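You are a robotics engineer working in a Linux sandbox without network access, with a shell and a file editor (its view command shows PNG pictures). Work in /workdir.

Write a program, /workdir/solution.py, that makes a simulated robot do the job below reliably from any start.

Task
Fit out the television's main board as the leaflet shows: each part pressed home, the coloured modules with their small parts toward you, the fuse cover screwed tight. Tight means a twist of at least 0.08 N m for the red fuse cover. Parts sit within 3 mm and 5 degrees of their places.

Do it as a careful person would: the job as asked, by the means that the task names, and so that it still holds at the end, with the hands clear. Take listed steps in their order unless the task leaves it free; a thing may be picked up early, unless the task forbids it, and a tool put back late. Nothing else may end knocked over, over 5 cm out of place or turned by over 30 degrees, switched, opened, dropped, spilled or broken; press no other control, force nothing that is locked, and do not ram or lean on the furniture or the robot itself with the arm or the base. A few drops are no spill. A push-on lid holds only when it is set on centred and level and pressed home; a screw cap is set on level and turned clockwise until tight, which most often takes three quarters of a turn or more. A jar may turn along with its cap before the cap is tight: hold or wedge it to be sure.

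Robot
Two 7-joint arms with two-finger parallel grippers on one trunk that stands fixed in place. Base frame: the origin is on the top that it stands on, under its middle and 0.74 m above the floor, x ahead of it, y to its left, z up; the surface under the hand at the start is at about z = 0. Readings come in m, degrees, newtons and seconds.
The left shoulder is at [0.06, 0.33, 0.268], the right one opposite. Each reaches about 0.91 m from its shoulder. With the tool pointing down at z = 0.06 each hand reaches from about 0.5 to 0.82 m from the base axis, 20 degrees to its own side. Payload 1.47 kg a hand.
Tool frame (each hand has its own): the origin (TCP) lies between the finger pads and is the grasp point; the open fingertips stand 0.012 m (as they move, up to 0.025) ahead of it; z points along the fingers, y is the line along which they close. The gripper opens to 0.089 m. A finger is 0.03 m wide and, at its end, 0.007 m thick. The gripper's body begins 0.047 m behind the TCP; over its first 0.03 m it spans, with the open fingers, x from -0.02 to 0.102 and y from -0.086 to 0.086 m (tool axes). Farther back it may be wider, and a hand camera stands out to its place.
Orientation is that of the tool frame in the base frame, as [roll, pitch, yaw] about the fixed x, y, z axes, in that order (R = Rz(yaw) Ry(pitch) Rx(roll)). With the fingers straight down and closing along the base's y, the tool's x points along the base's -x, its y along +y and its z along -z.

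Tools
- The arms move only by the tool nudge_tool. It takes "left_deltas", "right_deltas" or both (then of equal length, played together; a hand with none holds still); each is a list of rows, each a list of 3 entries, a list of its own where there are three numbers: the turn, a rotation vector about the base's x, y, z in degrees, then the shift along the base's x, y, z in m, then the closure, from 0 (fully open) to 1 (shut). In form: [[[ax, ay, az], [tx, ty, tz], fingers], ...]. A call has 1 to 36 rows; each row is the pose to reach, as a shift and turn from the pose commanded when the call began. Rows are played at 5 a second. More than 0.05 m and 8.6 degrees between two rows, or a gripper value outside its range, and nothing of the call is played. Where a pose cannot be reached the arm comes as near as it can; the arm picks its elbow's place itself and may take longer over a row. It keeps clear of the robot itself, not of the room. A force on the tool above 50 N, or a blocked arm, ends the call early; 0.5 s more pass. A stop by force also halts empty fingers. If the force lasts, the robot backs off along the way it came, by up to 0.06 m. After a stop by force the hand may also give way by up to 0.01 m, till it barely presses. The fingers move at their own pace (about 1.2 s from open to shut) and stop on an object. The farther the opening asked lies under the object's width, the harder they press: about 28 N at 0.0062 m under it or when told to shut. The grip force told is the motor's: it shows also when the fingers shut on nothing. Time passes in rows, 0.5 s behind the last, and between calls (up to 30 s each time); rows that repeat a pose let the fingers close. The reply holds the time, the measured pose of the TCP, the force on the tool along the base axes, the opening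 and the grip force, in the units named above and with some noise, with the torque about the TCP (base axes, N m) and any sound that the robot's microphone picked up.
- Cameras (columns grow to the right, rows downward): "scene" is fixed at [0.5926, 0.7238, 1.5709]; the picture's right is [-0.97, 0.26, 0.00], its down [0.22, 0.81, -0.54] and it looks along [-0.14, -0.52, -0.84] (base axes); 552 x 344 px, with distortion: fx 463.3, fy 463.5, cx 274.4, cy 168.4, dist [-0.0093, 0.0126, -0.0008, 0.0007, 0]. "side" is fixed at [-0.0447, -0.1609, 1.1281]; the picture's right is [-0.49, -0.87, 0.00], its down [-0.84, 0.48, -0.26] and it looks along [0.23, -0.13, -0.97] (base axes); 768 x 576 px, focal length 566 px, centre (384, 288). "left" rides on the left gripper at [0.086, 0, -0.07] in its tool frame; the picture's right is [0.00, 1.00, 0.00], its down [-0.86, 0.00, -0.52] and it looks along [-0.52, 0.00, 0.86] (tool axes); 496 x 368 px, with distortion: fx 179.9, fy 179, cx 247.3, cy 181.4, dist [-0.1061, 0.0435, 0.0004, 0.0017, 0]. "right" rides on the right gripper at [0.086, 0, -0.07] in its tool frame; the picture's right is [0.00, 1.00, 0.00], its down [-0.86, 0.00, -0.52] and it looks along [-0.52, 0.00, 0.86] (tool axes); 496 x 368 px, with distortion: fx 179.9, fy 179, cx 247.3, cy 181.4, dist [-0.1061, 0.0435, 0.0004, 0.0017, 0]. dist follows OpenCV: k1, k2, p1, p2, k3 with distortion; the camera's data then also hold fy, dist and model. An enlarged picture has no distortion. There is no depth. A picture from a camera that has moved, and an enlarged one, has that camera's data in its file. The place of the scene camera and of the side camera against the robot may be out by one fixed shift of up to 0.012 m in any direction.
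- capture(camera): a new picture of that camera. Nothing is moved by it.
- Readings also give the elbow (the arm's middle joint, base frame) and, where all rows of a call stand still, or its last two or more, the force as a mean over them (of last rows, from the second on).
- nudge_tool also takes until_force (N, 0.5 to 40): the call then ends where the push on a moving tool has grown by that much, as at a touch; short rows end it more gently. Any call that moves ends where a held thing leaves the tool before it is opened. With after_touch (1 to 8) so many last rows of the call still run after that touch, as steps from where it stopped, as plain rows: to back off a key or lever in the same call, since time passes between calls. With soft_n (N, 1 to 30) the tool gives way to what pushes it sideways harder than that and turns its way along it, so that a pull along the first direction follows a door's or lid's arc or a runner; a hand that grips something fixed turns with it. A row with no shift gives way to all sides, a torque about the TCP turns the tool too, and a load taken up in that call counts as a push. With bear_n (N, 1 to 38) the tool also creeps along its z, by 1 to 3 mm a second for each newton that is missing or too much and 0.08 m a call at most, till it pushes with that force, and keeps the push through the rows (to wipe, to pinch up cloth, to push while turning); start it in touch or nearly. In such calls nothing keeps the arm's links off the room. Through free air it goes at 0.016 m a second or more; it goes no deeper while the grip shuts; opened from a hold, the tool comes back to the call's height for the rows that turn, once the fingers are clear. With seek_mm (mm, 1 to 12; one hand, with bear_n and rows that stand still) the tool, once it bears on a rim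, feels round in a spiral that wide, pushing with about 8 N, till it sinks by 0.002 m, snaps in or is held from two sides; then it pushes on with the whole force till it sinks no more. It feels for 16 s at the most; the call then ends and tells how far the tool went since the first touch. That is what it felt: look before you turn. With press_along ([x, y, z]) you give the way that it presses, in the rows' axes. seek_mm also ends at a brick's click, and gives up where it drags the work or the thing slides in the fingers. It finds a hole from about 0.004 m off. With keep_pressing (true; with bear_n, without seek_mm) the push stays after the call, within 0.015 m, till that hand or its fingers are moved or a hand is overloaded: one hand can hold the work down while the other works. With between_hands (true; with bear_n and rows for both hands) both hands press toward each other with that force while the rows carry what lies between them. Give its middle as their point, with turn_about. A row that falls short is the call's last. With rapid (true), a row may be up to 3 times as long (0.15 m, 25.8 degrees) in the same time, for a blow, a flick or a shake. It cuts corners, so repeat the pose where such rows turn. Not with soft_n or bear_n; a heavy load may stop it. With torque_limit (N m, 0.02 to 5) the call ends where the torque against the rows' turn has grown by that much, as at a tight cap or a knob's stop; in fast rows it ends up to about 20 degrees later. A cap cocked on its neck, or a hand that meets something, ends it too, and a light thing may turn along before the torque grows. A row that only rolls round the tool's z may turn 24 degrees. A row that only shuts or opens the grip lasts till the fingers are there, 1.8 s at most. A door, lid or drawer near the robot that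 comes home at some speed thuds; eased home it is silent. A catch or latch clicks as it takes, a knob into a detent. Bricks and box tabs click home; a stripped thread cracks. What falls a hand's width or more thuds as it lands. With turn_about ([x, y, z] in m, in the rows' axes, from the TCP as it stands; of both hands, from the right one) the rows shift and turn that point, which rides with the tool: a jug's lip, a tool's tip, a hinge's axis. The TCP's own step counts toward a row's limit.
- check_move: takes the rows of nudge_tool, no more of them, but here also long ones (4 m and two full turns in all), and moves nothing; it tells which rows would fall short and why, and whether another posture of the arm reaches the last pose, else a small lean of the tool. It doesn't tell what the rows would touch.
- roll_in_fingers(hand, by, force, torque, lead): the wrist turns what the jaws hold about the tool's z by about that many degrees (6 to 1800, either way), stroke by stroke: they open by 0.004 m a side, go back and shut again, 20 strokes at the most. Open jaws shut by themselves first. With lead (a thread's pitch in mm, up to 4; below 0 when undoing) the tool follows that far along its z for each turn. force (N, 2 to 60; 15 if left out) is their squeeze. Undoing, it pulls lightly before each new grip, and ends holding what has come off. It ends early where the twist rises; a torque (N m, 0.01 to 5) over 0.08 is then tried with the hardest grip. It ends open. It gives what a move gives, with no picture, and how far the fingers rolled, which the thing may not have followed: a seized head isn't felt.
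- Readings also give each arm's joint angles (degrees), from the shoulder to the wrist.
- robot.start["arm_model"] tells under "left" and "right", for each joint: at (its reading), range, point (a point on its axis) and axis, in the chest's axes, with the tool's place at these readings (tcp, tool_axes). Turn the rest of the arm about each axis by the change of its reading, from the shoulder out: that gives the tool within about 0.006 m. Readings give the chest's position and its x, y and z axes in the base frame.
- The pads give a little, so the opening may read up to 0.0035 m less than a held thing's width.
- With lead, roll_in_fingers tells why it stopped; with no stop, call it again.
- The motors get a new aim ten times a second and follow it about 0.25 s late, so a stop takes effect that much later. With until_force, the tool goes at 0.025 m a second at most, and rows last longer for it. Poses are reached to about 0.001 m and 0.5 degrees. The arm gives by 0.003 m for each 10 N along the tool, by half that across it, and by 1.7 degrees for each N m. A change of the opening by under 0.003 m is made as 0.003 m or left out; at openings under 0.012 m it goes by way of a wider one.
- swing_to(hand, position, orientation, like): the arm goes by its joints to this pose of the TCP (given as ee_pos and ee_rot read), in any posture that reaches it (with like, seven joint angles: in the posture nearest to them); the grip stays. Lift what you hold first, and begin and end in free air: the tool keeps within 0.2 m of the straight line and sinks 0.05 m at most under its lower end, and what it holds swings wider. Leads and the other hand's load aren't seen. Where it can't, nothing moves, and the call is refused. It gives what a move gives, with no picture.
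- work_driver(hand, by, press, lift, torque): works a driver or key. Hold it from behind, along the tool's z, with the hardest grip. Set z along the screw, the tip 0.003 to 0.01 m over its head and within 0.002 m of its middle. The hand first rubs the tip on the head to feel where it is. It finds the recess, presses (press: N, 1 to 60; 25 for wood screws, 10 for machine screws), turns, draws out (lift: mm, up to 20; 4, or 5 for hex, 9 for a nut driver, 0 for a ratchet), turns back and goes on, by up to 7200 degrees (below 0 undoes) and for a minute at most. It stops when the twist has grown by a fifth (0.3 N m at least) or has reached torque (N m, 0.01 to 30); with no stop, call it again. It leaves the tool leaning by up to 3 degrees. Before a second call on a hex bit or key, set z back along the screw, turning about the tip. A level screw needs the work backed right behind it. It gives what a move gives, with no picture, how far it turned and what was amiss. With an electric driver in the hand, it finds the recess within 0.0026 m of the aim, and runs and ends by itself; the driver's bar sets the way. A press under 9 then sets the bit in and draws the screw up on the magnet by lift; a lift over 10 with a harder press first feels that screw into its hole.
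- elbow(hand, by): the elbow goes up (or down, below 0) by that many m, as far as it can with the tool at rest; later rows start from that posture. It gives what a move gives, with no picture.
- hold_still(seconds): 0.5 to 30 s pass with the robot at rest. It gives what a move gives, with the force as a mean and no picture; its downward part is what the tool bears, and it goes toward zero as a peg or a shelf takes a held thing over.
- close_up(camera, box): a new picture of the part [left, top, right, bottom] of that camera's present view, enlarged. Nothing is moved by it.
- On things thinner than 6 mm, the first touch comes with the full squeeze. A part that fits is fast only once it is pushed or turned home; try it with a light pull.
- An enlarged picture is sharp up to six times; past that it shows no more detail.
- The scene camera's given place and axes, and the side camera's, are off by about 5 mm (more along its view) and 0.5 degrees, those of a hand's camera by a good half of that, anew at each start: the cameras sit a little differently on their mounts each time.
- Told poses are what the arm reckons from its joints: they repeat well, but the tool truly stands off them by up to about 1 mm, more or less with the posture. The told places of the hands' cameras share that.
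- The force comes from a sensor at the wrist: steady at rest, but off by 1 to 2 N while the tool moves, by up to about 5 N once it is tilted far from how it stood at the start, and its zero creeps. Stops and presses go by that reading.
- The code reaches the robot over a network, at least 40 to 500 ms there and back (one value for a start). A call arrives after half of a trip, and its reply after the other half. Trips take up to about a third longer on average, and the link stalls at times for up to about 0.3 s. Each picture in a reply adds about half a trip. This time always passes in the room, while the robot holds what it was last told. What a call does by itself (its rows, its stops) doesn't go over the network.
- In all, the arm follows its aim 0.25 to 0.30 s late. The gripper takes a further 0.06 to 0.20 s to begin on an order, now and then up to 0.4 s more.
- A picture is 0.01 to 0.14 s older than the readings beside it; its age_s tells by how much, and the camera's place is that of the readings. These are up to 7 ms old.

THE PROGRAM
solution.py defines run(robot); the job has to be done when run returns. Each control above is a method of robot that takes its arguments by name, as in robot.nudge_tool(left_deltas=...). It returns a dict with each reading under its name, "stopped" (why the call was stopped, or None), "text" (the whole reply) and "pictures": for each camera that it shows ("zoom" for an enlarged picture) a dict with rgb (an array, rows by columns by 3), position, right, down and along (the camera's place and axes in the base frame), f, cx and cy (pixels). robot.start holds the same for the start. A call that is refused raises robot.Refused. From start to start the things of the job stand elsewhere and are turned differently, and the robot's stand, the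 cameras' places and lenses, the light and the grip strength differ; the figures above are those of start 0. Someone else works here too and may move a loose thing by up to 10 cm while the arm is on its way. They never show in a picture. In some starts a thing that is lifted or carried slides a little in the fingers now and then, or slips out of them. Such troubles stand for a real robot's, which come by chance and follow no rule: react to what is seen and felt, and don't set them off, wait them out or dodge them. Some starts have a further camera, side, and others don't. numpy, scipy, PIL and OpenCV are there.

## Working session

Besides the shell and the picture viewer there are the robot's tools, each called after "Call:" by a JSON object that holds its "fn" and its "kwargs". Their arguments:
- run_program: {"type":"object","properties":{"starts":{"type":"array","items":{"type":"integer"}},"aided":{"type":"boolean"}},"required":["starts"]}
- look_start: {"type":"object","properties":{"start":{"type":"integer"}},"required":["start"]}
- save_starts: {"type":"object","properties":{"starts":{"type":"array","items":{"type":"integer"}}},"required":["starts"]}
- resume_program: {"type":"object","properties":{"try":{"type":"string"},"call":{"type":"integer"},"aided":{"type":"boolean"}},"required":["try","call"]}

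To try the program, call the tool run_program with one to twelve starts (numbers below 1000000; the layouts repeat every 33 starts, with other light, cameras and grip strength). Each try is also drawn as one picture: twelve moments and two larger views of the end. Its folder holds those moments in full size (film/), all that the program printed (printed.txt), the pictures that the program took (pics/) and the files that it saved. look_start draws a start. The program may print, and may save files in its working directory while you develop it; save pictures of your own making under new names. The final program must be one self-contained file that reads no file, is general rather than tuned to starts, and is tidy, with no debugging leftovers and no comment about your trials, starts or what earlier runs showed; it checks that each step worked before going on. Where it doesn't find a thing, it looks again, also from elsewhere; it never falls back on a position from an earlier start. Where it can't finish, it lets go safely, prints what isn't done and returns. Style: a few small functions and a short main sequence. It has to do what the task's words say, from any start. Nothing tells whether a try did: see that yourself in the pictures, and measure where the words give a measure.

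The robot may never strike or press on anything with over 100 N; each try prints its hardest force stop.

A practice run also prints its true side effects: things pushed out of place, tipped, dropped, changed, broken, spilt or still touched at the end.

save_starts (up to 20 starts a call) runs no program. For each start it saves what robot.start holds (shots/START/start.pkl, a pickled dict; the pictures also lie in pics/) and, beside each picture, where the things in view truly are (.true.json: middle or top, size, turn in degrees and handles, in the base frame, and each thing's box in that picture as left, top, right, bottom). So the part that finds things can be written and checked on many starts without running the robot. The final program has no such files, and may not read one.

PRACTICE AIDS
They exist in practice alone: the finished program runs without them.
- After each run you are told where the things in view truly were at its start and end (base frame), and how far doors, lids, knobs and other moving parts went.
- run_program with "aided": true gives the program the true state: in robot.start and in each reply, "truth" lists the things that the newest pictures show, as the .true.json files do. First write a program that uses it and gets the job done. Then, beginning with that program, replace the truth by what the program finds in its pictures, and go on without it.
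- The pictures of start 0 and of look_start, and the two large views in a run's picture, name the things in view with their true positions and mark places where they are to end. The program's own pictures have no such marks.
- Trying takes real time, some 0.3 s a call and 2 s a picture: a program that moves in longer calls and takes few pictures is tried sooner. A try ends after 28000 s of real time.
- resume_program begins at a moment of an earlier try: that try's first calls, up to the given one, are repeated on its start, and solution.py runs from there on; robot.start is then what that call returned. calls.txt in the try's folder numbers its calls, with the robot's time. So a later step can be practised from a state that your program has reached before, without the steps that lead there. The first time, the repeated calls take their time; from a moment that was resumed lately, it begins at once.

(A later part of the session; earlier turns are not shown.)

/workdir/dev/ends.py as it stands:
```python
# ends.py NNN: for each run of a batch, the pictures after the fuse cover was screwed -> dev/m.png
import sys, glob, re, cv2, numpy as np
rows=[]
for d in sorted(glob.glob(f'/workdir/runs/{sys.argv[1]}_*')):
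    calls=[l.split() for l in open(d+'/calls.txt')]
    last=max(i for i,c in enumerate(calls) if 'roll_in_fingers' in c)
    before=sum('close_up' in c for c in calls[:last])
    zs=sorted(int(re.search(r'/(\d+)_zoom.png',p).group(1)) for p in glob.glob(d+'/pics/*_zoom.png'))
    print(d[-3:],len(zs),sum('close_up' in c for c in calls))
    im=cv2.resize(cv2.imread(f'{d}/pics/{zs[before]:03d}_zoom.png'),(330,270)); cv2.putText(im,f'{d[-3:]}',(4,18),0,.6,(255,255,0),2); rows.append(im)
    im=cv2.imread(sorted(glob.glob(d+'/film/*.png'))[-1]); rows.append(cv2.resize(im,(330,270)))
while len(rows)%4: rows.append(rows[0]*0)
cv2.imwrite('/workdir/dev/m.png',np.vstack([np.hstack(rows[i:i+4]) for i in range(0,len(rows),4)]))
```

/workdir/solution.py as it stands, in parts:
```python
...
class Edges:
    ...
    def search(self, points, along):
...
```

Call:
{"fn": "run_program", "kwargs": {"starts": [519,520,521,522,523,524,525,526]}}

```text
start 519: the program ran to its end; ended at 3019 s after 1771 calls; force stops 0; side effects: none; picture: runs/042_start519/film.png
truly, at the start (base frame, m): long fuse middle [0.287, -0.325, 0.022], turned -90.0 degrees; copper shield can middle [0.45, 0.272, 0.028], turned -58.0 degrees; copper shield can middle [0.567, 0.291, 0.027], turned 93.0 degrees; red plug-in module middle [0.347, 0.342, 0.032], turned -90.0 degrees; yellow plug-in module middle [0.287, 0.428, 0.032], turned -90.0 degrees; blue plug-in module middle [0.407, 0.428, 0.032], turned -90.0 degrees; green plug-in module middle [0.407, 0.342, 0.032], turned -90.0 degrees; white plug-in module middle [0.347, 0.428, 0.032], turned -90.0 degrees; tuner module middle [0.218, -0.002, 0.009], turned -71.0 degrees; orange relay middle [0.404, -0.279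, 0.013], turned 82.0 degrees; orange relay middle [0.166, -0.116, 0.009], turned 50.0 degrees; flyback transformer middle [0.278, -0.423, 0.016], turned -34.0 degrees; power transformer middle [0.423, -0.184, 0.018], turned -88.0 degrees; smoothing capacitor middle [0.548, -0.284, 0.012], turned -172.0 degrees; smoothing capacitor middle [0.329, -0.148, 0.012], turned 144.0 degrees; heat sink middle [0.377, -0.403, 0.009], turned 89.0 degrees
truly, at the end (base frame, m): long fuse middle [0.294, 0.015, 0.046], turned -60.0 degrees; copper shield can middle [0.365, 0.105, 0.055], turned -90.0 degrees; copper shield can middle [0.365, 0.182, 0.055], turned 90.0 degrees; red plug-in module middle [0.432, 0.185, 0.054], turned -90.0 degrees; yellow plug-in module middle [0.432, 0.118, 0.054], turned -90.0 degrees; blue plug-in module middle [0.433, 0.051, 0.054], turned -91.0 degrees; green plug-in module middle [0.365, 0.182, 0.054], turned -90.0 degrees; white plug-in module middle [0.365, 0.105, 0.054], turned -91.0 degrees; tuner module middle [0.294, 0.18, 0.053], turned -90.0 degrees; orange relay middle [0.294, 0.068, 0.047], turned -90.0 degrees; orange relay middle [0.294, 0.115, 0.047], turned -90.0 degrees; flyback transformer middle [0.432, -0.068, 0.059], turned -90.0 degrees; power transformer middle [0.294, -0.058, 0.052], turned -90.0 degrees; smoothing capacitor middle [0.365, -0.07, 0.049], turned 31.0 degrees; smoothing capacitor middle [0.365, -0.018, 0.049], turned -149.0 degrees; heat sink middle [0.365, 0.038, 0.045], turned 91.0 degrees

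start 520: the program ran to its end; ended at 3076 s after 1780 calls; force stops 0; side effects: none; picture: runs/042_start520/film.png
truly, at the start (base frame, m): long fuse middle [0.287, -0.325, 0.022], turned -90.0 degrees; copper shield can middle [0.133, 0.524, 0.027], turned -59.0 degrees; copper shield can middle [0.476, 0.257, 0.027], turned 5.0 degrees; red plug-in module middle [0.347, 0.342, 0.032], turned -90.0 degrees; yellow plug-in module middle [0.287, 0.428, 0.032], turned -90.0 degrees; blue plug-in module middle [0.407, 0.428, 0.032], turned -90.0 degrees; green plug-in module middle [0.407, 0.342, 0.032], turned -90.0 degrees; white plug-in module middle [0.347, 0.428, 0.032], turned -90.0 degrees; tuner module middle [0.508, 0.515, 0.009], turned 67.0 degrees; orange relay middle [0.251, -0.303, 0.013], turned -175.0 degrees; orange relay middle [0.237, 0.024, 0.009], turned -171.0 degrees; flyback transformer middle [0.636, -0.302, 0.016], turned -138.0 degrees; power transformer middle [0.183, -0.374, 0.018], turned -99.0 degrees; smoothing capacitor middle [0.513, -0.309, 0.012], turned -32.0 degrees; smoothing capacitor middle [0.195, -0.161, 0.012], turned 88.0 degrees; heat sink middle [0.606, -0.189, 0.009], turned 136.0 degrees
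truly, at the end (base frame, m): long fuse middle [0.294, 0.015, 0.046], turned -60.0 degrees; copper shield can middle [0.365, 0.182, 0.055], turned -90.0 degrees; copper shield can middle [0.365, 0.105, 0.055], turned -90.0 degrees; red plug-in module middle [0.432, 0.185, 0.054], turned -91.0 degrees; yellow plug-in module middle [0.432, 0.118, 0.054], turned -90.0 degrees; blue plug-in module middle [0.432, 0.051, 0.054], turned -90.0 degrees; green plug-in module middle [0.365, 0.182, 0.054], turned -90.0 degrees; white plug-in module middle [0.365, 0.105, 0.054], turned -90.0 degrees; tuner module middle [0.294, 0.18, 0.053], turned -90.0 degrees; orange relay middle [0.294, 0.068, 0.048], turned -90.0 degrees; orange relay middle [0.294, 0.115, 0.047], turned -90.0 degrees; flyback transformer middle [0.432, -0.068, 0.059], turned 90.0 degrees; power transformer middle [0.294, -0.058, 0.052], turned 90.0 degrees; smoothing capacitor middle [0.365, -0.07, 0.049], turned 60.0 degrees; smoothing capacitor middle [0.365, -0.018, 0.049], turned 149.0 degrees; heat sink middle [0.432, -0.01, 0.045], turned 90.0 degrees

start 521: the program ran to its end; ended at 3222 s after 1811 calls; force stops 0; side effects: none; picture: runs/042_start521/film.png
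truly, at the start (base frame, m): long fuse middle [0.287, -0.425, 0.022], turned -90.0 degrees; copper shield can middle [0.491, 0.343, 0.027], turned 135.0 degrees; copper shield can middle [0.522, 0.229, 0.027], turned -68.0 degrees; red plug-in module middle [0.347, 0.242, 0.032], turned -90.0 degrees; yellow plug-in module middle [0.287, 0.328, 0.032], turned -90.0 degrees; blue plug-in module middle [0.407, 0.328, 0.032], turned -90.0 degrees; green plug-in module middle [0.407, 0.242, 0.032], turned -90.0 degrees; white plug-in module middle [0.347, 0.328, 0.032], turned -90.0 degrees; tuner module middle [0.234, 0.377, 0.012], turned -153.0 degrees; orange relay middle [0.48, -0.453, 0.009], turned 8.0 degrees; orange relay middle [0.243, -0.113, 0.009], turned -47.0 degrees; flyback transformer middle [0.5, -0.155, 0.016], turned 48.0 degrees; power transformer middle [0.247, -0.354, 0.022], turned -33.0 degrees; smoothing capacitor middle [0.126, -0.172, 0.012], turned 141.0 degrees; smoothing capacitor middle [0.207, -0.496, 0.012], turned 109.0 degrees; heat sink middle [0.529, -0.345, 0.009], turned 64.0 degrees
truly, at the end (base frame, m): long fuse middle [0.294, -0.085, 0.046], turned -30.0 degrees; copper shield can middle [0.365, 0.082, 0.055], turned 90.0 degrees; copper shield can middle [0.365, 0.005, 0.055], turned -90.0 degrees; red plug-in module middle [0.432, 0.085, 0.054], turned -90.0 degrees; yellow plug-in module middle [0.432, 0.018, 0.054], turned -90.0 degrees; blue plug-in module middle [0.432, -0.049, 0.054], turned -89.0 degrees; green plug-in module middle [0.365, 0.082, 0.054], turned -90.0 degrees; white plug-in module middle [0.365, 0.005, 0.054], turned -90.0 degrees; tuner module middle [0.294, 0.08, 0.053], turned -90.0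 degrees; orange relay middle [0.294, -0.032, 0.047], turned -90.0 degrees; orange relay middle [0.294, 0.015, 0.047], turned -91.0 degrees; flyback transformer middle [0.432, -0.168, 0.059], turned 89.0 degrees; power transformer middle [0.294, -0.158, 0.052], turned -90.0 degrees; smoothing capacitor middle [0.365, -0.118, 0.049], turned 3.0 degrees; smoothing capacitor middle [0.365, -0.17, 0.049], turned -1.0 degrees; heat sink middle [0.365, -0.062, 0.045], turned 90.0 degrees

start 522: the program ran to its end; ended at 2820 s after 1683 calls; force stops 0; side effects: none; picture: runs/042_start522/film.png
truly, at the start (base frame, m): long fuse middle [0.287, -0.325, 0.022], turned -90.0 degrees; copper shield can middle [0.504, 0.285, 0.027], turned -86.0 degrees; copper shield can middle [0.518, 0.166, 0.027], turned 103.0 degrees; red plug-in module middle [0.347, 0.342, 0.032], turned -90.0 degrees; yellow plug-in module middle [0.287, 0.428, 0.032], turned -90.0 degrees; blue plug-in module middle [0.407, 0.428, 0.032], turned -90.0 degrees; green plug-in module middle [0.407, 0.342, 0.032], turned -90.0 degrees; white plug-in module middle [0.347, 0.428, 0.032], turned -90.0 degrees; tuner module middle [0.324, 0.276, 0.013], turned 82.0 degrees; orange relay middle [0.547, -0.344, 0.009], turned 82.0 degrees; orange relay middle [0.344, -0.4, 0.009], turned 88.0 degrees; flyback transformer middle [0.249, -0.192, 0.019], turned -37.0 degrees; power transformer middle [0.414, -0.457, 0.018], turned 91.0 degrees; smoothing capacitor middle [0.512, -0.058, 0.012], turned 144.0 degrees; smoothing capacitor middle [0.098, -0.207, 0.012], turned -176.0 degrees; heat sink middle [0.481, -0.207, 0.009], turned 175.0 degrees
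truly, at the end (base frame, m): long fuse middle [0.294, 0.015, 0.046], turned -62.0 degrees; copper shield can middle [0.365, 0.182, 0.055], turned -90.0 degrees; copper shield can middle [0.365, 0.105, 0.055], turned 90.0 degrees; red plug-in module middle [0.432, 0.185, 0.054], turned -90.0 degrees; yellow plug-in module middle [0.432, 0.119, 0.054], turned -90.0 degrees; blue plug-in module middle [0.433, 0.051, 0.054], turned -90.0 degrees; green plug-in module middle [0.365, 0.182, 0.054], turned -90.0 degrees; white plug-in module middle [0.365, 0.105, 0.054], turned -90.0 degrees; tuner module middle [0.294, 0.18, 0.053], turned 90.0 degrees; orange relay middle [0.294, 0.068, 0.047], turned -90.0 degrees; orange relay middle [0.294, 0.115, 0.047], turned 90.0 degrees; flyback transformer middle [0.432, -0.068, 0.059], turned 90.0 degrees; power transformer middle [0.294, -0.058, 0.052], turned 90.0 degrees; smoothing capacitor middle [0.365, -0.018, 0.049], turned 178.0 degrees; smoothing capacitor middle [0.365, -0.07, 0.049], turned 2.0 degrees; heat sink middle [0.365, 0.038, 0.045], turned -90.0 degrees

start 523: the program ran to its end; ended at 3836 s after 2151 calls; force stops 2, the hardest at 50 N; side effects: none; picture: runs/042_start523/film.png
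truly, at the start (base frame, m): copper shield can middle [0.623, 0.336, 0.027], turned 165.0 degrees; copper shield can middle [0.496, 0.013, 0.027], turned 169.0 degrees; red plug-in module middle [0.347, 0.242, 0.032], turned -90.0 degrees; yellow plug-in module middle [0.287, 0.328, 0.032], turned -90.0 degrees; blue plug-in module middle [0.407, 0.328, 0.032], turned -90.0 degrees; green plug-in module middle [0.407, 0.242, 0.032], turned -90.0 degrees; white plug-in module middle [0.347, 0.328, 0.032], turned -90.0 degrees; tuner module middle [0.121, 0.205, 0.009], turned 6.0 degrees; orange relay middle [0.389, -0.43, 0.015], turned -60.0 degrees; orange relay middle [0.641, -0.369, 0.009], turned 149.0 degrees; flyback transformer middle [0.461, -0.324, 0.016], turned 14.0 degrees; power transformer middle [0.219, -0.264, 0.018], turned -39.0 degrees; smoothing capacitor middle [0.459, -0.391, 0.012], turned -101.0 degrees; smoothing capacitor middle [0.208, -0.479, 0.012], turned 137.0 degrees; heat sink middle [0.218, -0.119, 0.009], turned 161.0 degrees; heat sink middle [0.415, -0.244, 0.009], turned -165.0 degrees
truly, at the end (base frame, m): copper shield can middle [0.365, 0.082, 0.055], turned 90.0 degrees; copper shield can middle [0.365, 0.005, 0.055], turned 90.0 degrees; red plug-in module middle [0.432, 0.085, 0.054], turned -90.0 degrees; yellow plug-in module middle [0.432, 0.018, 0.054], turned -90.0 degrees; blue plug-in module middle [0.432, -0.049, 0.054], turned -90.0 degrees; green plug-in module middle [0.365, 0.082, 0.054], turned -91.0 degrees; white plug-in module middle [0.365, 0.005, 0.054], turned -90.0 degrees; tuner module middle [0.294, 0.08, 0.053], turned 90.0 degrees; orange relay middle [0.294, 0.015, 0.047], turned 90.0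 degrees; orange relay middle [0.295, -0.032, 0.047], turned 90.0 degrees; flyback transformer middle [0.432, -0.168, 0.059], turned -90.0 degrees; power transformer middle [0.294, -0.158, 0.052], turned -90.0 degrees; smoothing capacitor middle [0.365, -0.118, 0.049], turned 59.0 degrees; smoothing capacitor middle [0.365, -0.17, 0.049], turned 59.0 degrees; heat sink middle [0.432, -0.11, 0.045], turned -90.0 degrees; heat sink middle [0.365, -0.062, 0.045], turned -90.0 degrees

start 524: the program ran to its end; ended at 3123 s after 1650 calls; force stops 0; side effects: none; picture: runs/042_start524/film.png
truly, at the start (base frame, m): long fuse middle [0.287, -0.325, 0.022], turned -90.0 degrees; copper shield can middle [0.166, 0.444, 0.027], turned -18.0 degrees; copper shield can middle [0.536, 0.284, 0.027], turned 29.0 degrees; red plug-in module middle [0.347, 0.342, 0.032], turned -90.0 degrees; yellow plug-in module middle [0.287, 0.428, 0.032], turned -90.0 degrees; blue plug-in module middle [0.407, 0.428, 0.032], turned -90.0 degrees; green plug-in module middle [0.407, 0.342, 0.032], turned -90.0 degrees; white plug-in module middle [0.347, 0.428, 0.032], turned -90.0 degrees; tuner module middle [0.198, 0.138, 0.009], turned 91.0 degrees; orange relay middle [0.534, -0.033, 0.009], turned -173.0 degrees; orange relay middle [0.08, -0.138, 0.009], turned 36.0 degrees; flyback transformer middle [0.187, 0.041, 0.016], turned -6.0 degrees; power transformer middle [0.296, -0.371, 0.021], turned 88.0 degrees; smoothing capacitor middle [0.447, -0.198, 0.012], turned -159.0 degrees; smoothing capacitor middle [0.238, -0.272, 0.012], turned 128.0 degrees; heat sink middle [0.32, -0.435, 0.009], turned -106.0 degrees
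truly, at the end (base frame, m): long fuse middle [0.294, 0.015, 0.046], turned -30.0 degrees; copper shield can middle [0.365, 0.182, 0.055], turned 90.0 degrees; copper shield can middle [0.365, 0.105, 0.055], turned -90.0 degrees; red plug-in module middle [0.432, 0.185, 0.054], turned -90.0 degrees; yellow plug-in module middle [0.432, 0.118, 0.054], turned -90.0 degrees; blue plug-in module middle [0.432, 0.051, 0.054], turned -90.0 degrees; green plug-in module middle [0.365, 0.182, 0.054], turned -90.0 degrees; white plug-in module middle [0.365, 0.105, 0.054], turned -90.0 degrees; tuner module middle [0.294, 0.18, 0.053], turned -90.0 degrees; orange relay middle [0.294, 0.115, 0.047], turned -90.0 degrees; orange relay middle [0.294, 0.068, 0.047], turned -90.0 degrees; flyback transformer middle [0.432, -0.068, 0.059], turned 90.0 degrees; power transformer middle [0.294, -0.058, 0.052], turned -90.0 degrees; smoothing capacitor middle [0.365, -0.018, 0.049], turned 32.0 degrees; smoothing capacitor middle [0.365, -0.07, 0.049], turned -60.0 degrees; heat sink middle [0.365, 0.038, 0.045], turned 90.0 degrees

start 525: the program ran to its end; ended at 3331 s after 1810 calls; force stops 0; side effects: none; picture: runs/042_start525/film.png
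truly, at the start (base frame, m): long fuse middle [0.287, -0.325, 0.022], turned -90.0 degrees; copper shield can middle [0.65, 0.414, 0.027], turned -48.0 degrees; copper shield can middle [0.511, 0.233, 0.027], turned -116.0 degrees; red plug-in module middle [0.347, 0.342, 0.032], turned -90.0 degrees; yellow plug-in module middle [0.287, 0.428, 0.032], turned -90.0 degrees; blue plug-in module middle [0.407, 0.428, 0.032], turned -90.0 degrees; green plug-in module middle [0.407, 0.342, 0.032], turned -90.0 degrees; white plug-in module middle [0.347, 0.428, 0.032], turned -90.0 degrees; tuner module middle [0.51, 0.086, 0.009], turned -164.0 degrees; orange relay middle [0.52, -0.108, 0.009], turned 108.0 degrees; orange relay middle [0.572, -0.317, 0.009], turned -109.0 degrees; flyback transformer middle [0.164, -0.039, 0.016], turned -44.0 degrees; power transformer middle [0.484, -0.297, 0.018], turned -150.0 degrees; smoothing capacitor middle [0.456, -0.212, 0.012], turned -88.0 degrees; smoothing capacitor middle [0.608, -0.177, 0.012], turned 149.0 degrees; heat sink middle [0.544, -0.367, 0.009], turned -96.0 degrees
truly, at the end (base frame, m): long fuse middle [0.294, 0.015, 0.046], turned -62.0 degrees; copper shield can middle [0.365, 0.182, 0.055], turned -90.0 degrees; copper shield can middle [0.365, 0.105, 0.055], turned -90.0 degrees; red plug-in module middle [0.432, 0.185, 0.054], turned -91.0 degrees; yellow plug-in module middle [0.432, 0.118, 0.054], turned -90.0 degrees; blue plug-in module middle [0.433, 0.051, 0.054], turned -90.0 degrees; green plug-in module middle [0.365, 0.182, 0.054], turned -89.0 degrees; white plug-in module middle [0.365, 0.104, 0.054], turned -90.0 degrees; tuner module middle [0.294, 0.18, 0.053], turned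 90.0 degrees; orange relay middle [0.294, 0.115, 0.047], turned -90.0 degrees; orange relay middle [0.294, 0.068, 0.047], turned -90.0 degrees; flyback transformer middle [0.432, -0.068, 0.059], turned 90.0 degrees; power transformer middle [0.294, -0.058, 0.052], turned -90.0 degrees; smoothing capacitor middle [0.365, -0.018, 0.049], turned -116.0 degrees; smoothing capacitor middle [0.365, -0.07, 0.049], turned 61.0 degrees; heat sink middle [0.365, 0.038, 0.045], turned 90.0 degrees

start 526: the program ran to its end; ended at 2765 s after 1744 calls; force stops 1, the hardest at 50 N; side effects: none; picture: runs/042_start526/film.png
truly, at the start (base frame, m): long fuse middle [0.287, -0.525, 0.022], turned -90.0 degrees; copper shield can middle [0.578, 0.119, 0.027], turned -12.0 degrees; copper shield can middle [0.504, -0.078, 0.027], turned -49.0 degrees; red plug-in module middle [0.347, 0.142, 0.032], turned -90.0 degrees; yellow plug-in module middle [0.287, 0.228, 0.032], turned -90.0 degrees; blue plug-in module middle [0.407, 0.228, 0.032], turned -90.0 degrees; green plug-in module middle [0.407, 0.142, 0.032], turned -90.0 degrees; white plug-in module middle [0.347, 0.228, 0.032], turned -90.0 degrees; tuner module middle [0.113, 0.128, 0.009], turned -55.0 degrees; orange relay middle [0.166, -0.375, 0.009], turned 84.0 degrees; orange relay middle [0.293, -0.617, 0.009], turned -176.0 degrees; flyback transformer middle [0.185, -0.45, 0.016], turned -135.0 degrees; power transformer middle [0.442, -0.543, 0.018], turned 91.0 degrees; smoothing capacitor middle [0.186, -0.126, 0.012], turned 61.0 degrees; smoothing capacitor middle [0.4, -0.355, 0.012], turned 77.0 degrees; heat sink middle [0.509, -0.207, 0.009], turned -63.0 degrees
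truly, at the end (base frame, m): long fuse middle [0.294, -0.185, 0.046], turned -30.0 degrees; copper shield can middle [0.365, -0.018, 0.055], turned 90.0 degrees; copper shield can middle [0.365, -0.095, 0.055], turned -90.0 degrees; red plug-in module middle [0.432, -0.015, 0.054], turned -90.0 degrees; yellow plug-in module middle [0.432, -0.082, 0.054], turned -90.0 degrees; blue plug-in module middle [0.432, -0.149, 0.054], turned -90.0 degrees; green plug-in module middle [0.365, -0.018, 0.054], turned -90.0 degrees; white plug-in module middle [0.365, -0.095, 0.054], turned -90.0 degrees; tuner module middle [0.294, -0.02, 0.053], turned 90.0 degrees; orange relay middle [0.294, -0.085, 0.047], turned 90.0 degrees; orange relay middle [0.294, -0.132, 0.047], turned -90.0 degrees; flyback transformer middle [0.432, -0.268, 0.059], turned 90.0 degrees; power transformer middle [0.294, -0.258, 0.052], turned 90.0 degrees; smoothing capacitor middle [0.365, -0.218, 0.049], turned -179.0 degrees; smoothing capacitor middle [0.365, -0.27, 0.049], turned -11.0 degrees; heat sink middle [0.432, -0.21, 0.045], turned -90.0 degrees
```

```bash
cd /workdir; md5sum solution.py; for f in runs/042_*/printed.txt; do echo "== $f"; cat $f; done; export OMP_NUM_THREADS=1 OPENBLAS_NUM_THREADS=1; python3 dev/ends.py 042
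```

```text
474a3cfcb55cb858e64b4f9862f81b12  solution.py
== runs/042_start519/printed.txt
== runs/042_start520/printed.txt
== runs/042_start521/printed.txt
== runs/042_start522/printed.txt
== runs/042_start523/printed.txt
== runs/042_start524/printed.txt
== runs/042_start525/printed.txt
== runs/042_start526/printed.txt
519 286 286
520 277 277
521 301 301
522 270 270
523 336 336
524 260 260
525 285 285
526 292 292
```

View /workdir/dev/m.png

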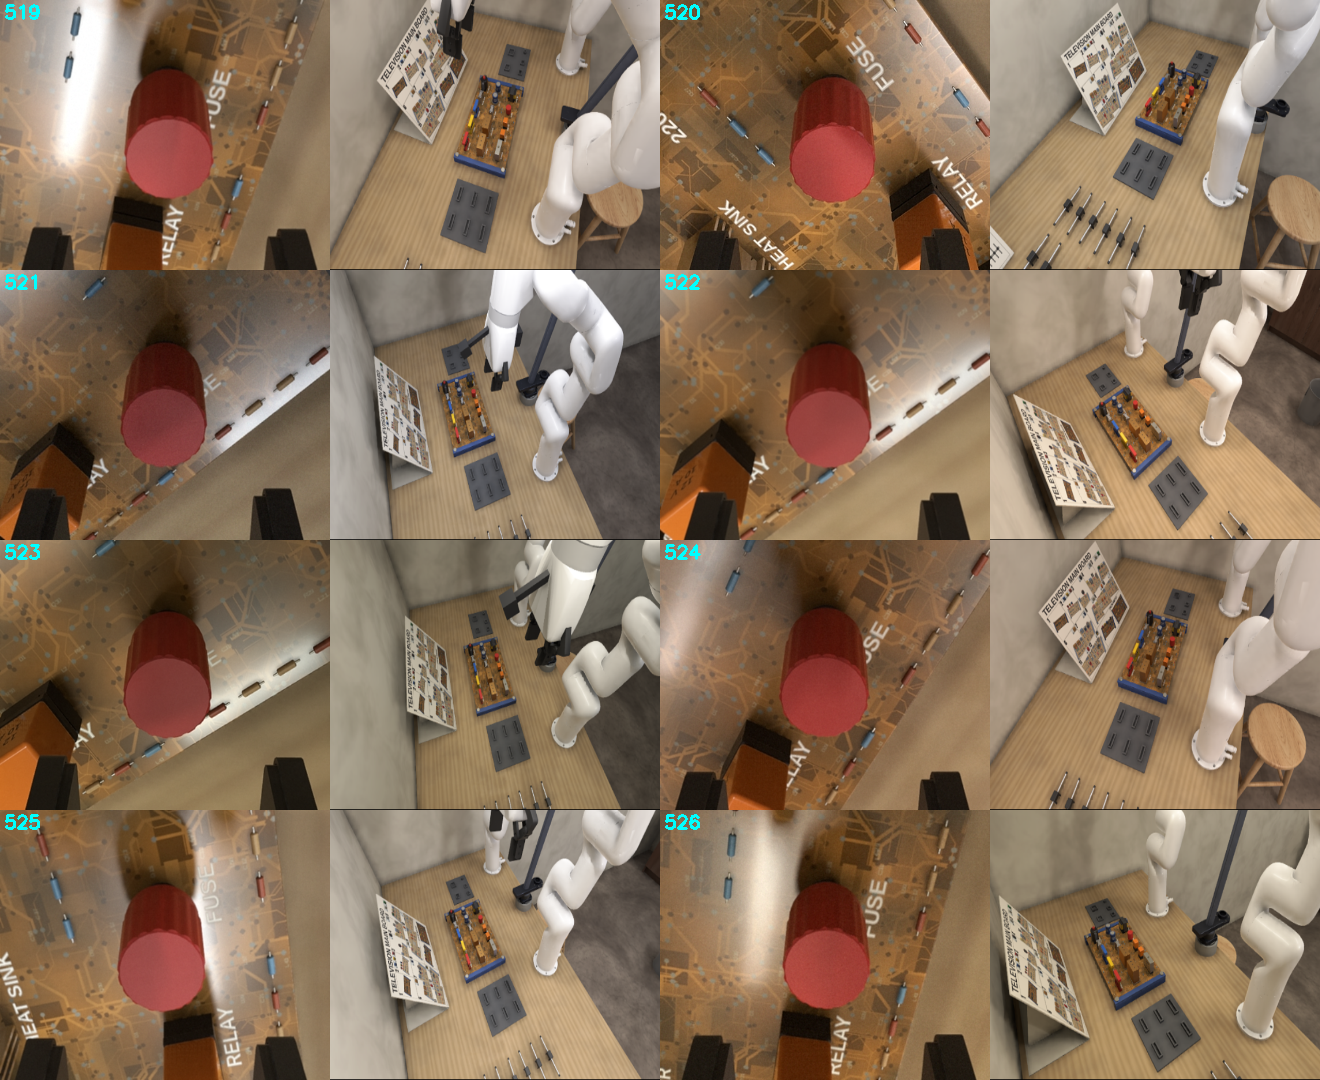

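```bash
cd /workdir; grep -n "^def \|^class " solution.py | sed -n 1,200p | awk -F'[ (]' '{printf "%s%s ", $1, $2} END {print ""}'; echo; sed -n '/^def run/,$p' solution.py; awk '{print $4}' runs/042_start523/calls.txt | sort | uniq -c; grep -n roll_in runs/042_start523/calls.txt; grep -v "nudge_tool$\|close_up$\|swing_to$\|check_move$\|capture$" runs/042_start523/calls.txt | head -30; ls runs/042_start523/pics | sed 's/^[0-9]*_//' | sort | uniq -c
```

```text
24:defunit 28:defpose 34:defturn 38:definverse 42:defapply 46:defdisplaced 51:defraised 55:defstep_between 59:defspread 65:defangle 70:deflattice 74:defaround 79:classSolid: 127:defspan 131:defblock 138:defdrum 146:defpaint 152:defcast 167:classSkin: 192:classKind: 219:classPart: 232:defcollar 237:defring 241:defmodule 348:defbeads 367:deftip_ahead 373:deffinger_balls 382:defhand_balls 387:defspin 393:deflinks 403:deftool_pose 407:defarm_balls 414:defpostures 439:defposture_near 448:defcasing 456:deflimbs 483:classObstacles: 532:defstride 536:defelbow_heights 540:defwaypoints 550:defshortest_way 571:deffind_way 595:defreachable 618:defsample 622:classView: 674:classSight: 724:classEdges: 770:defedges_in 774:defalign 787:defsolve_mount 816:defjudge 820:defclimb 836:defresting 843:deffloor_under 851:defhot_spots 867:defstands_out 874:defpick_out 890:deftwins 901:defsunk 906:defmerit 916:defcolours_agree 921:defunspun 927:defplumb 933:defpinpoint 953:defreconciled 963:defgrounded 971:deffacing 983:defrecognise 1014:deffind_board 1023:deffind_leaflet 1040:classSetback 1044:classNoWay 1048:classNotFound 1052:classArm: 1182:defbacked_off 1189:classCell: 1337:defoverviews 1348:deflocate_bench 1362:defcalibrate 1381:deffloor_points 1390:defmissing 1396:deftelling_headings 1406:definspect 1423:deftake_stock 1439:deflook_closer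 1444:defsearch_racks 1452:defsurvey 1476:defconfirm 1494:deflean_of 1498:defcontact_patch 1506:defgrips 1529:defcorner_places 1539:defpinches 1550:defleeway_for 1555:defsqueeze 1573:classGrasp: 1579:classStance: 1587:classMove: 1595:defstopover_rests 1604:defgrip_table 1617:defopen_spots 1633:classPlanner: 1737:defsight_of 1741:defverify 1752:deftake 1773:defcentred 1780:deflift 1794:defcheck_hold 1815:deftouch_down 1823:deflet_go 1832:defset_down 1849:defsocket_sight 1855:defline_up 1871:defpress 1890:defpush_in 1904:definsert 1924:defmisfit 1931:deflooks_seated 1940:defpress_with_fingertips 1960:deftighten 1981:defdeliver 1996:defcarry 2008:defmake_room 2019:deffetch 2040:definstall 2056:defget_bearings 2072:defrun 

def run(robot):
    cell, steps = Cell(robot), list(STEPS)
    try:
        get_bearings(cell)
        while steps:
            kind, at = steps[0]
            install(cell, kind, cell.board @ pose(np.r_[at, kind.seat] * MM))
            steps.pop(0)
    except Setback as setback:
        print(f"Stopped: {setback}. Not fitted: {', '.join(kind.name for kind, _ in steps)}.")
    for arm in cell.arms:
        with suppress(Setback):
            cell.park(arm)
    336 close_up
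    972 nudge_tool
      2 roll_in_fingers
    841 swing_to
2022:2022 3580.9 s roll_in_fingers
2023:2023 3605.7 s roll_in_fingers
2022 3580.9 s roll_in_fingers
2023 3605.7 s roll_in_fingers
      1 left.json
      1 left.png
      1 right.json
      1 right.png
      1 scene.json
      1 scene.png
      1 side.json
      1 side.png
    336 zoom.json
    336 zoom.png
```

View /workdir/runs/042_start523/film.png

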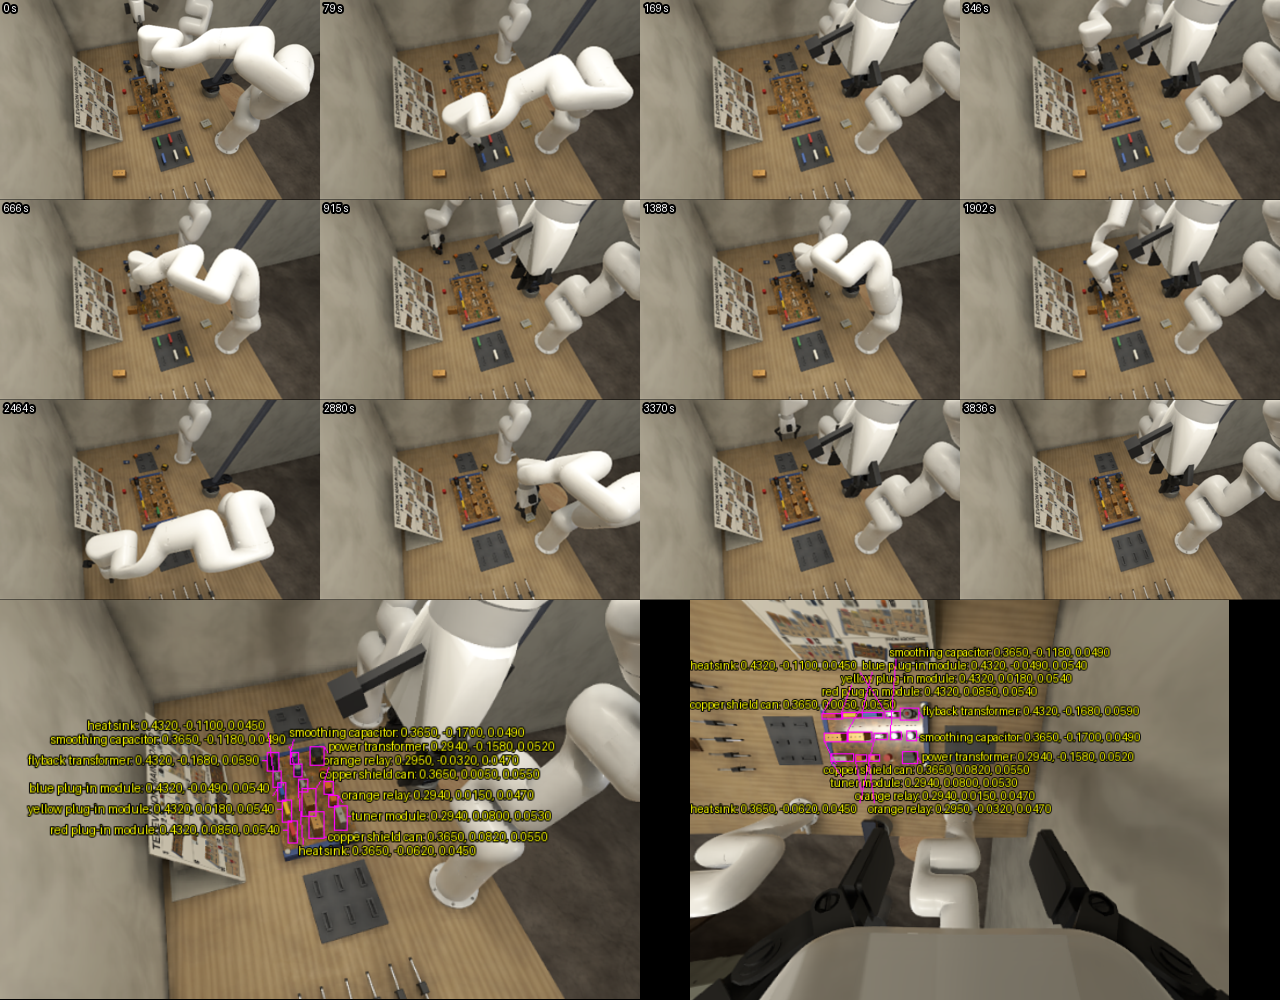

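```bash
cd /workdir; cat > /tmp/f523.py <<'E'
import glob,re,cv2,numpy as np
d='/workdir/runs/042_start523'
calls=[l.split() for l in open(d+'/calls.txt')]
first=min(i for i,c in enumerate(calls) if 'roll_in_fingers' in c)
before=sum('close_up' in c for c in calls[:first])
zs=sorted(int(re.search(r'/(\d+)_zoom.png',p).group(1)) for p in glob.glob(d+'/pics/*_zoom.png'))
rows=[]
for k in range(before-28,before+2):
    im=cv2.resize(cv2.imread(f'{d}/pics/{zs[k]:03d}_zoom.png'),(260,200)); cv2.putText(im,str(zs[k]),(4,18),0,.6,(255,255,0),2); rows.append(im)
cv2.imwrite('/workdir/dev/m.png',np.vstack([np.hstack(rows[i:i+6]) for i in range(0,30,6)]))
E
python3 /tmp/f523.py; sed -n '/^def press(/,/^def misfit/p' solution.py;  sed -n '/^def tighten/,/^def deliver/p' solution.py
```

```text
def press(arm, rest, floor, force, rim=np.inf):
    """Push on in small steps, yielding sideways, till a snap, that force or the height floor; then take the push off.

    A part that stands fast above the height rim has missed its socket, and isn't forced.
    """
    start, ordered, touch = arm.tcp[:3, 3], np.zeros(3), arm.tcp[2, 3]
    while not arm.snapped and (push := arm.force[2] - rest[2]) < force and arm.tcp[2, 3] > floor:
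        if push < 4:
            touch = arm.tcp[2, 3]
        if push > max(6, 0.37 * force) and arm.tcp[2, 3] > max(rim, touch - 1 * MM):
            break
        step = (0.25 * MM * (arm.force - rest) + 0.6 * (start - arm.tcp[:3, 3])) * [1, 1, 0] - 2 * MM * Z
        arm.shift(step)
        ordered += step
        if arm.stopped:
            return
    arm.shift(arm.tcp[:3, 3] - start - ordered)


def push_in(arm, home, offsets, gently):
    """Press the part down at each offset in turn till it enters its socket; returns the force as it reads at rest."""
    kind = arm.part.kind
    floor, inside = home[2, 3] - 3 * MM, home[2, 3] + kind.entry * MM
    for offset in offsets @ [np.cross(home[:3, 1], Z), home[:3, 1] * [1, 1, 0], Z]:
        arm.slide(pose(offset + (arm.tcp[2, 3] - home[2, 3]) * Z) @ home)
        rest = touch_down(arm, floor, 2 * MM)
        press(arm, rest, floor, kind.push, inside if gently else np.inf)
        if arm.snapped or arm.tcp[2, 3] < inside:
            break
        arm.shift(4 * MM * Z)
    return rest


def insert(cell, arm, put):
    """Carry the part to its socket and make it fast there, or leave it standing there to be pressed or screwed home."""
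    part, kind = arm.part, arm.part.kind
    cell.travel(arm, put.joints)
    sights, arm.snapped = [socket_sight(cell, arm, put.pose)], False
    for attempt, feelers in enumerate((11, 1, 23, 5)):
        home = line_up(cell, arm, put.pose, sights)
        rest = push_in(arm, home, FEELERS[:feelers], gently=attempt % 2 == 0 or not kind.snaps)
        done = arm.tcp[2, 3] < home[2, 3] + kind.entry * MM
        if kind.snaps:
            done = arm.snapped or done and attempt >= (3 if kind in MODULES.values() else 1)
        if done:
            let_go(cell, arm, put.opening, rest)
            part.pose = put.pose
            part.home = arm.snapped if kind.snaps else kind is not COVER and looks_seated(cell, arm, part)
            return
        cell.rise(arm, until_force=25)
    raise Setback(f"the {kind.name} doesn't go in")


def misfit(kind, T, seat):
def tighten(cell, part, seat):
    """Screw down the cover that stands on its holder; tells whether it came tight in its place."""
    part.pose = raised(seat, part.pose[2, 3] - seat[2, 3])
    if not (move := Planner(cell, part, seat, 0).first_move([0])):
        raise Setback(f"the {part.kind.name} can't be got at")
    take(cell, part, move)
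    arm = move.arm
    arm.part, part.pose = None, seat
    with suppress(Setback):
        for _ in range(3):
            arm.call("roll_in_fingers", hand=arm.side, by=1500, force=20, torque=0.14, lead=2)
            if arm.stopped:
                break
    tight = "torque asked for" in (arm.stopped or "")
    arm.set_opening(move.take.opening)
    cell.rise(arm)
    return tight and looks_seated(cell, arm, part)


# ---------------------------------------------------------------- the job

def deliver(cell, part, move, seat, whim):
```

View /workdir/dev/m.png

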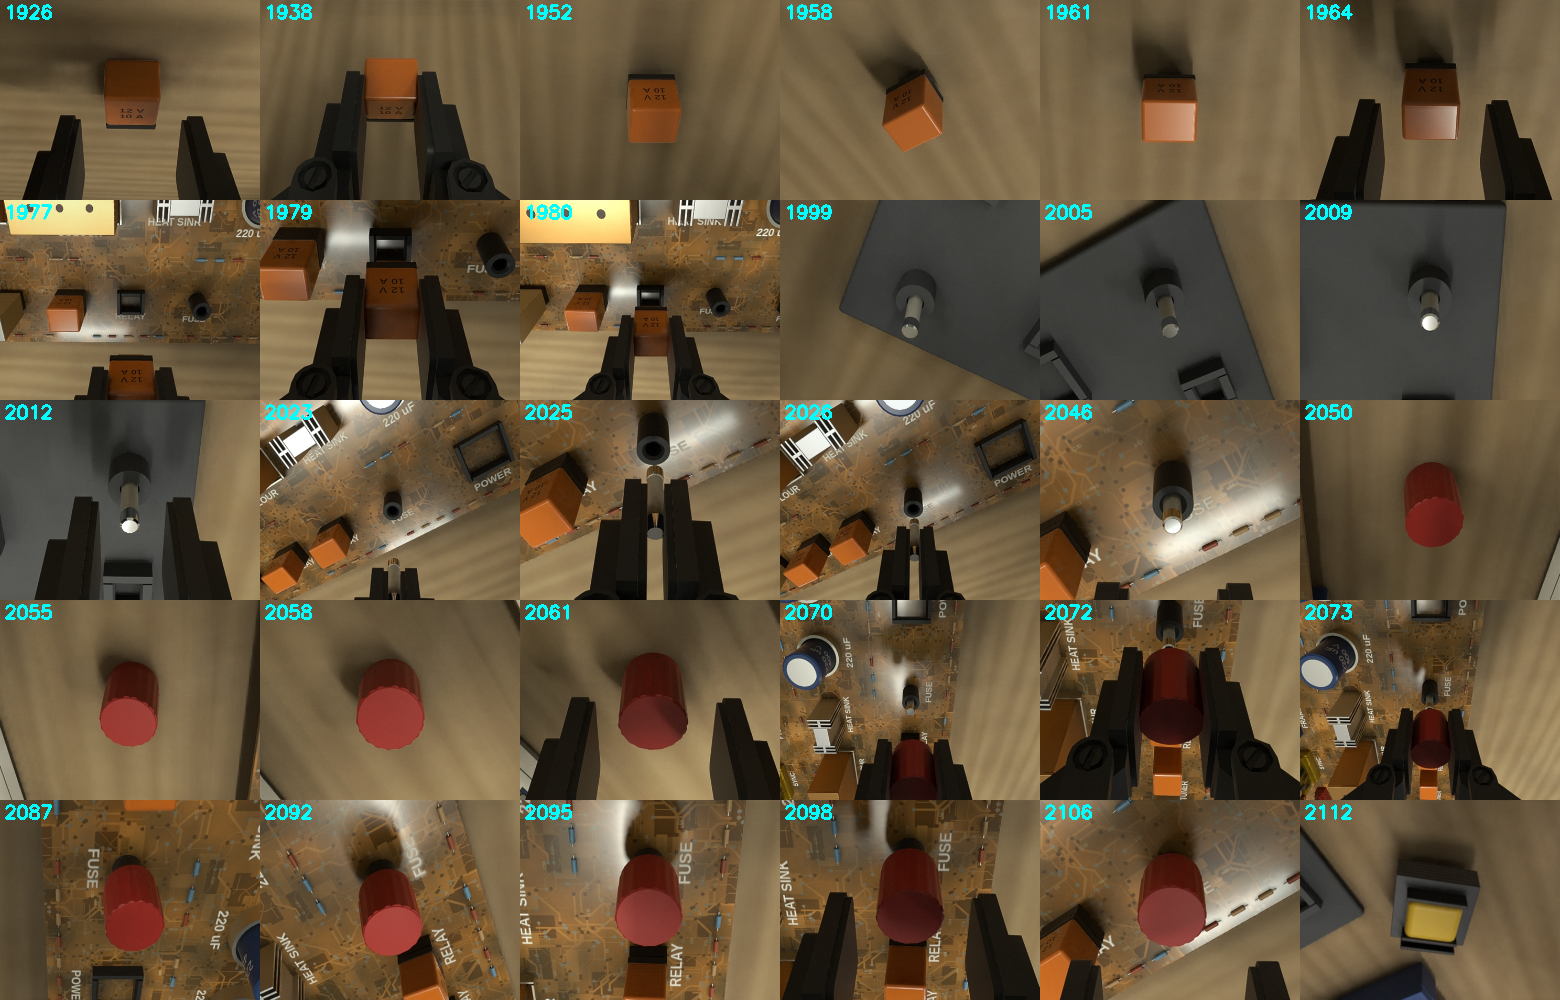

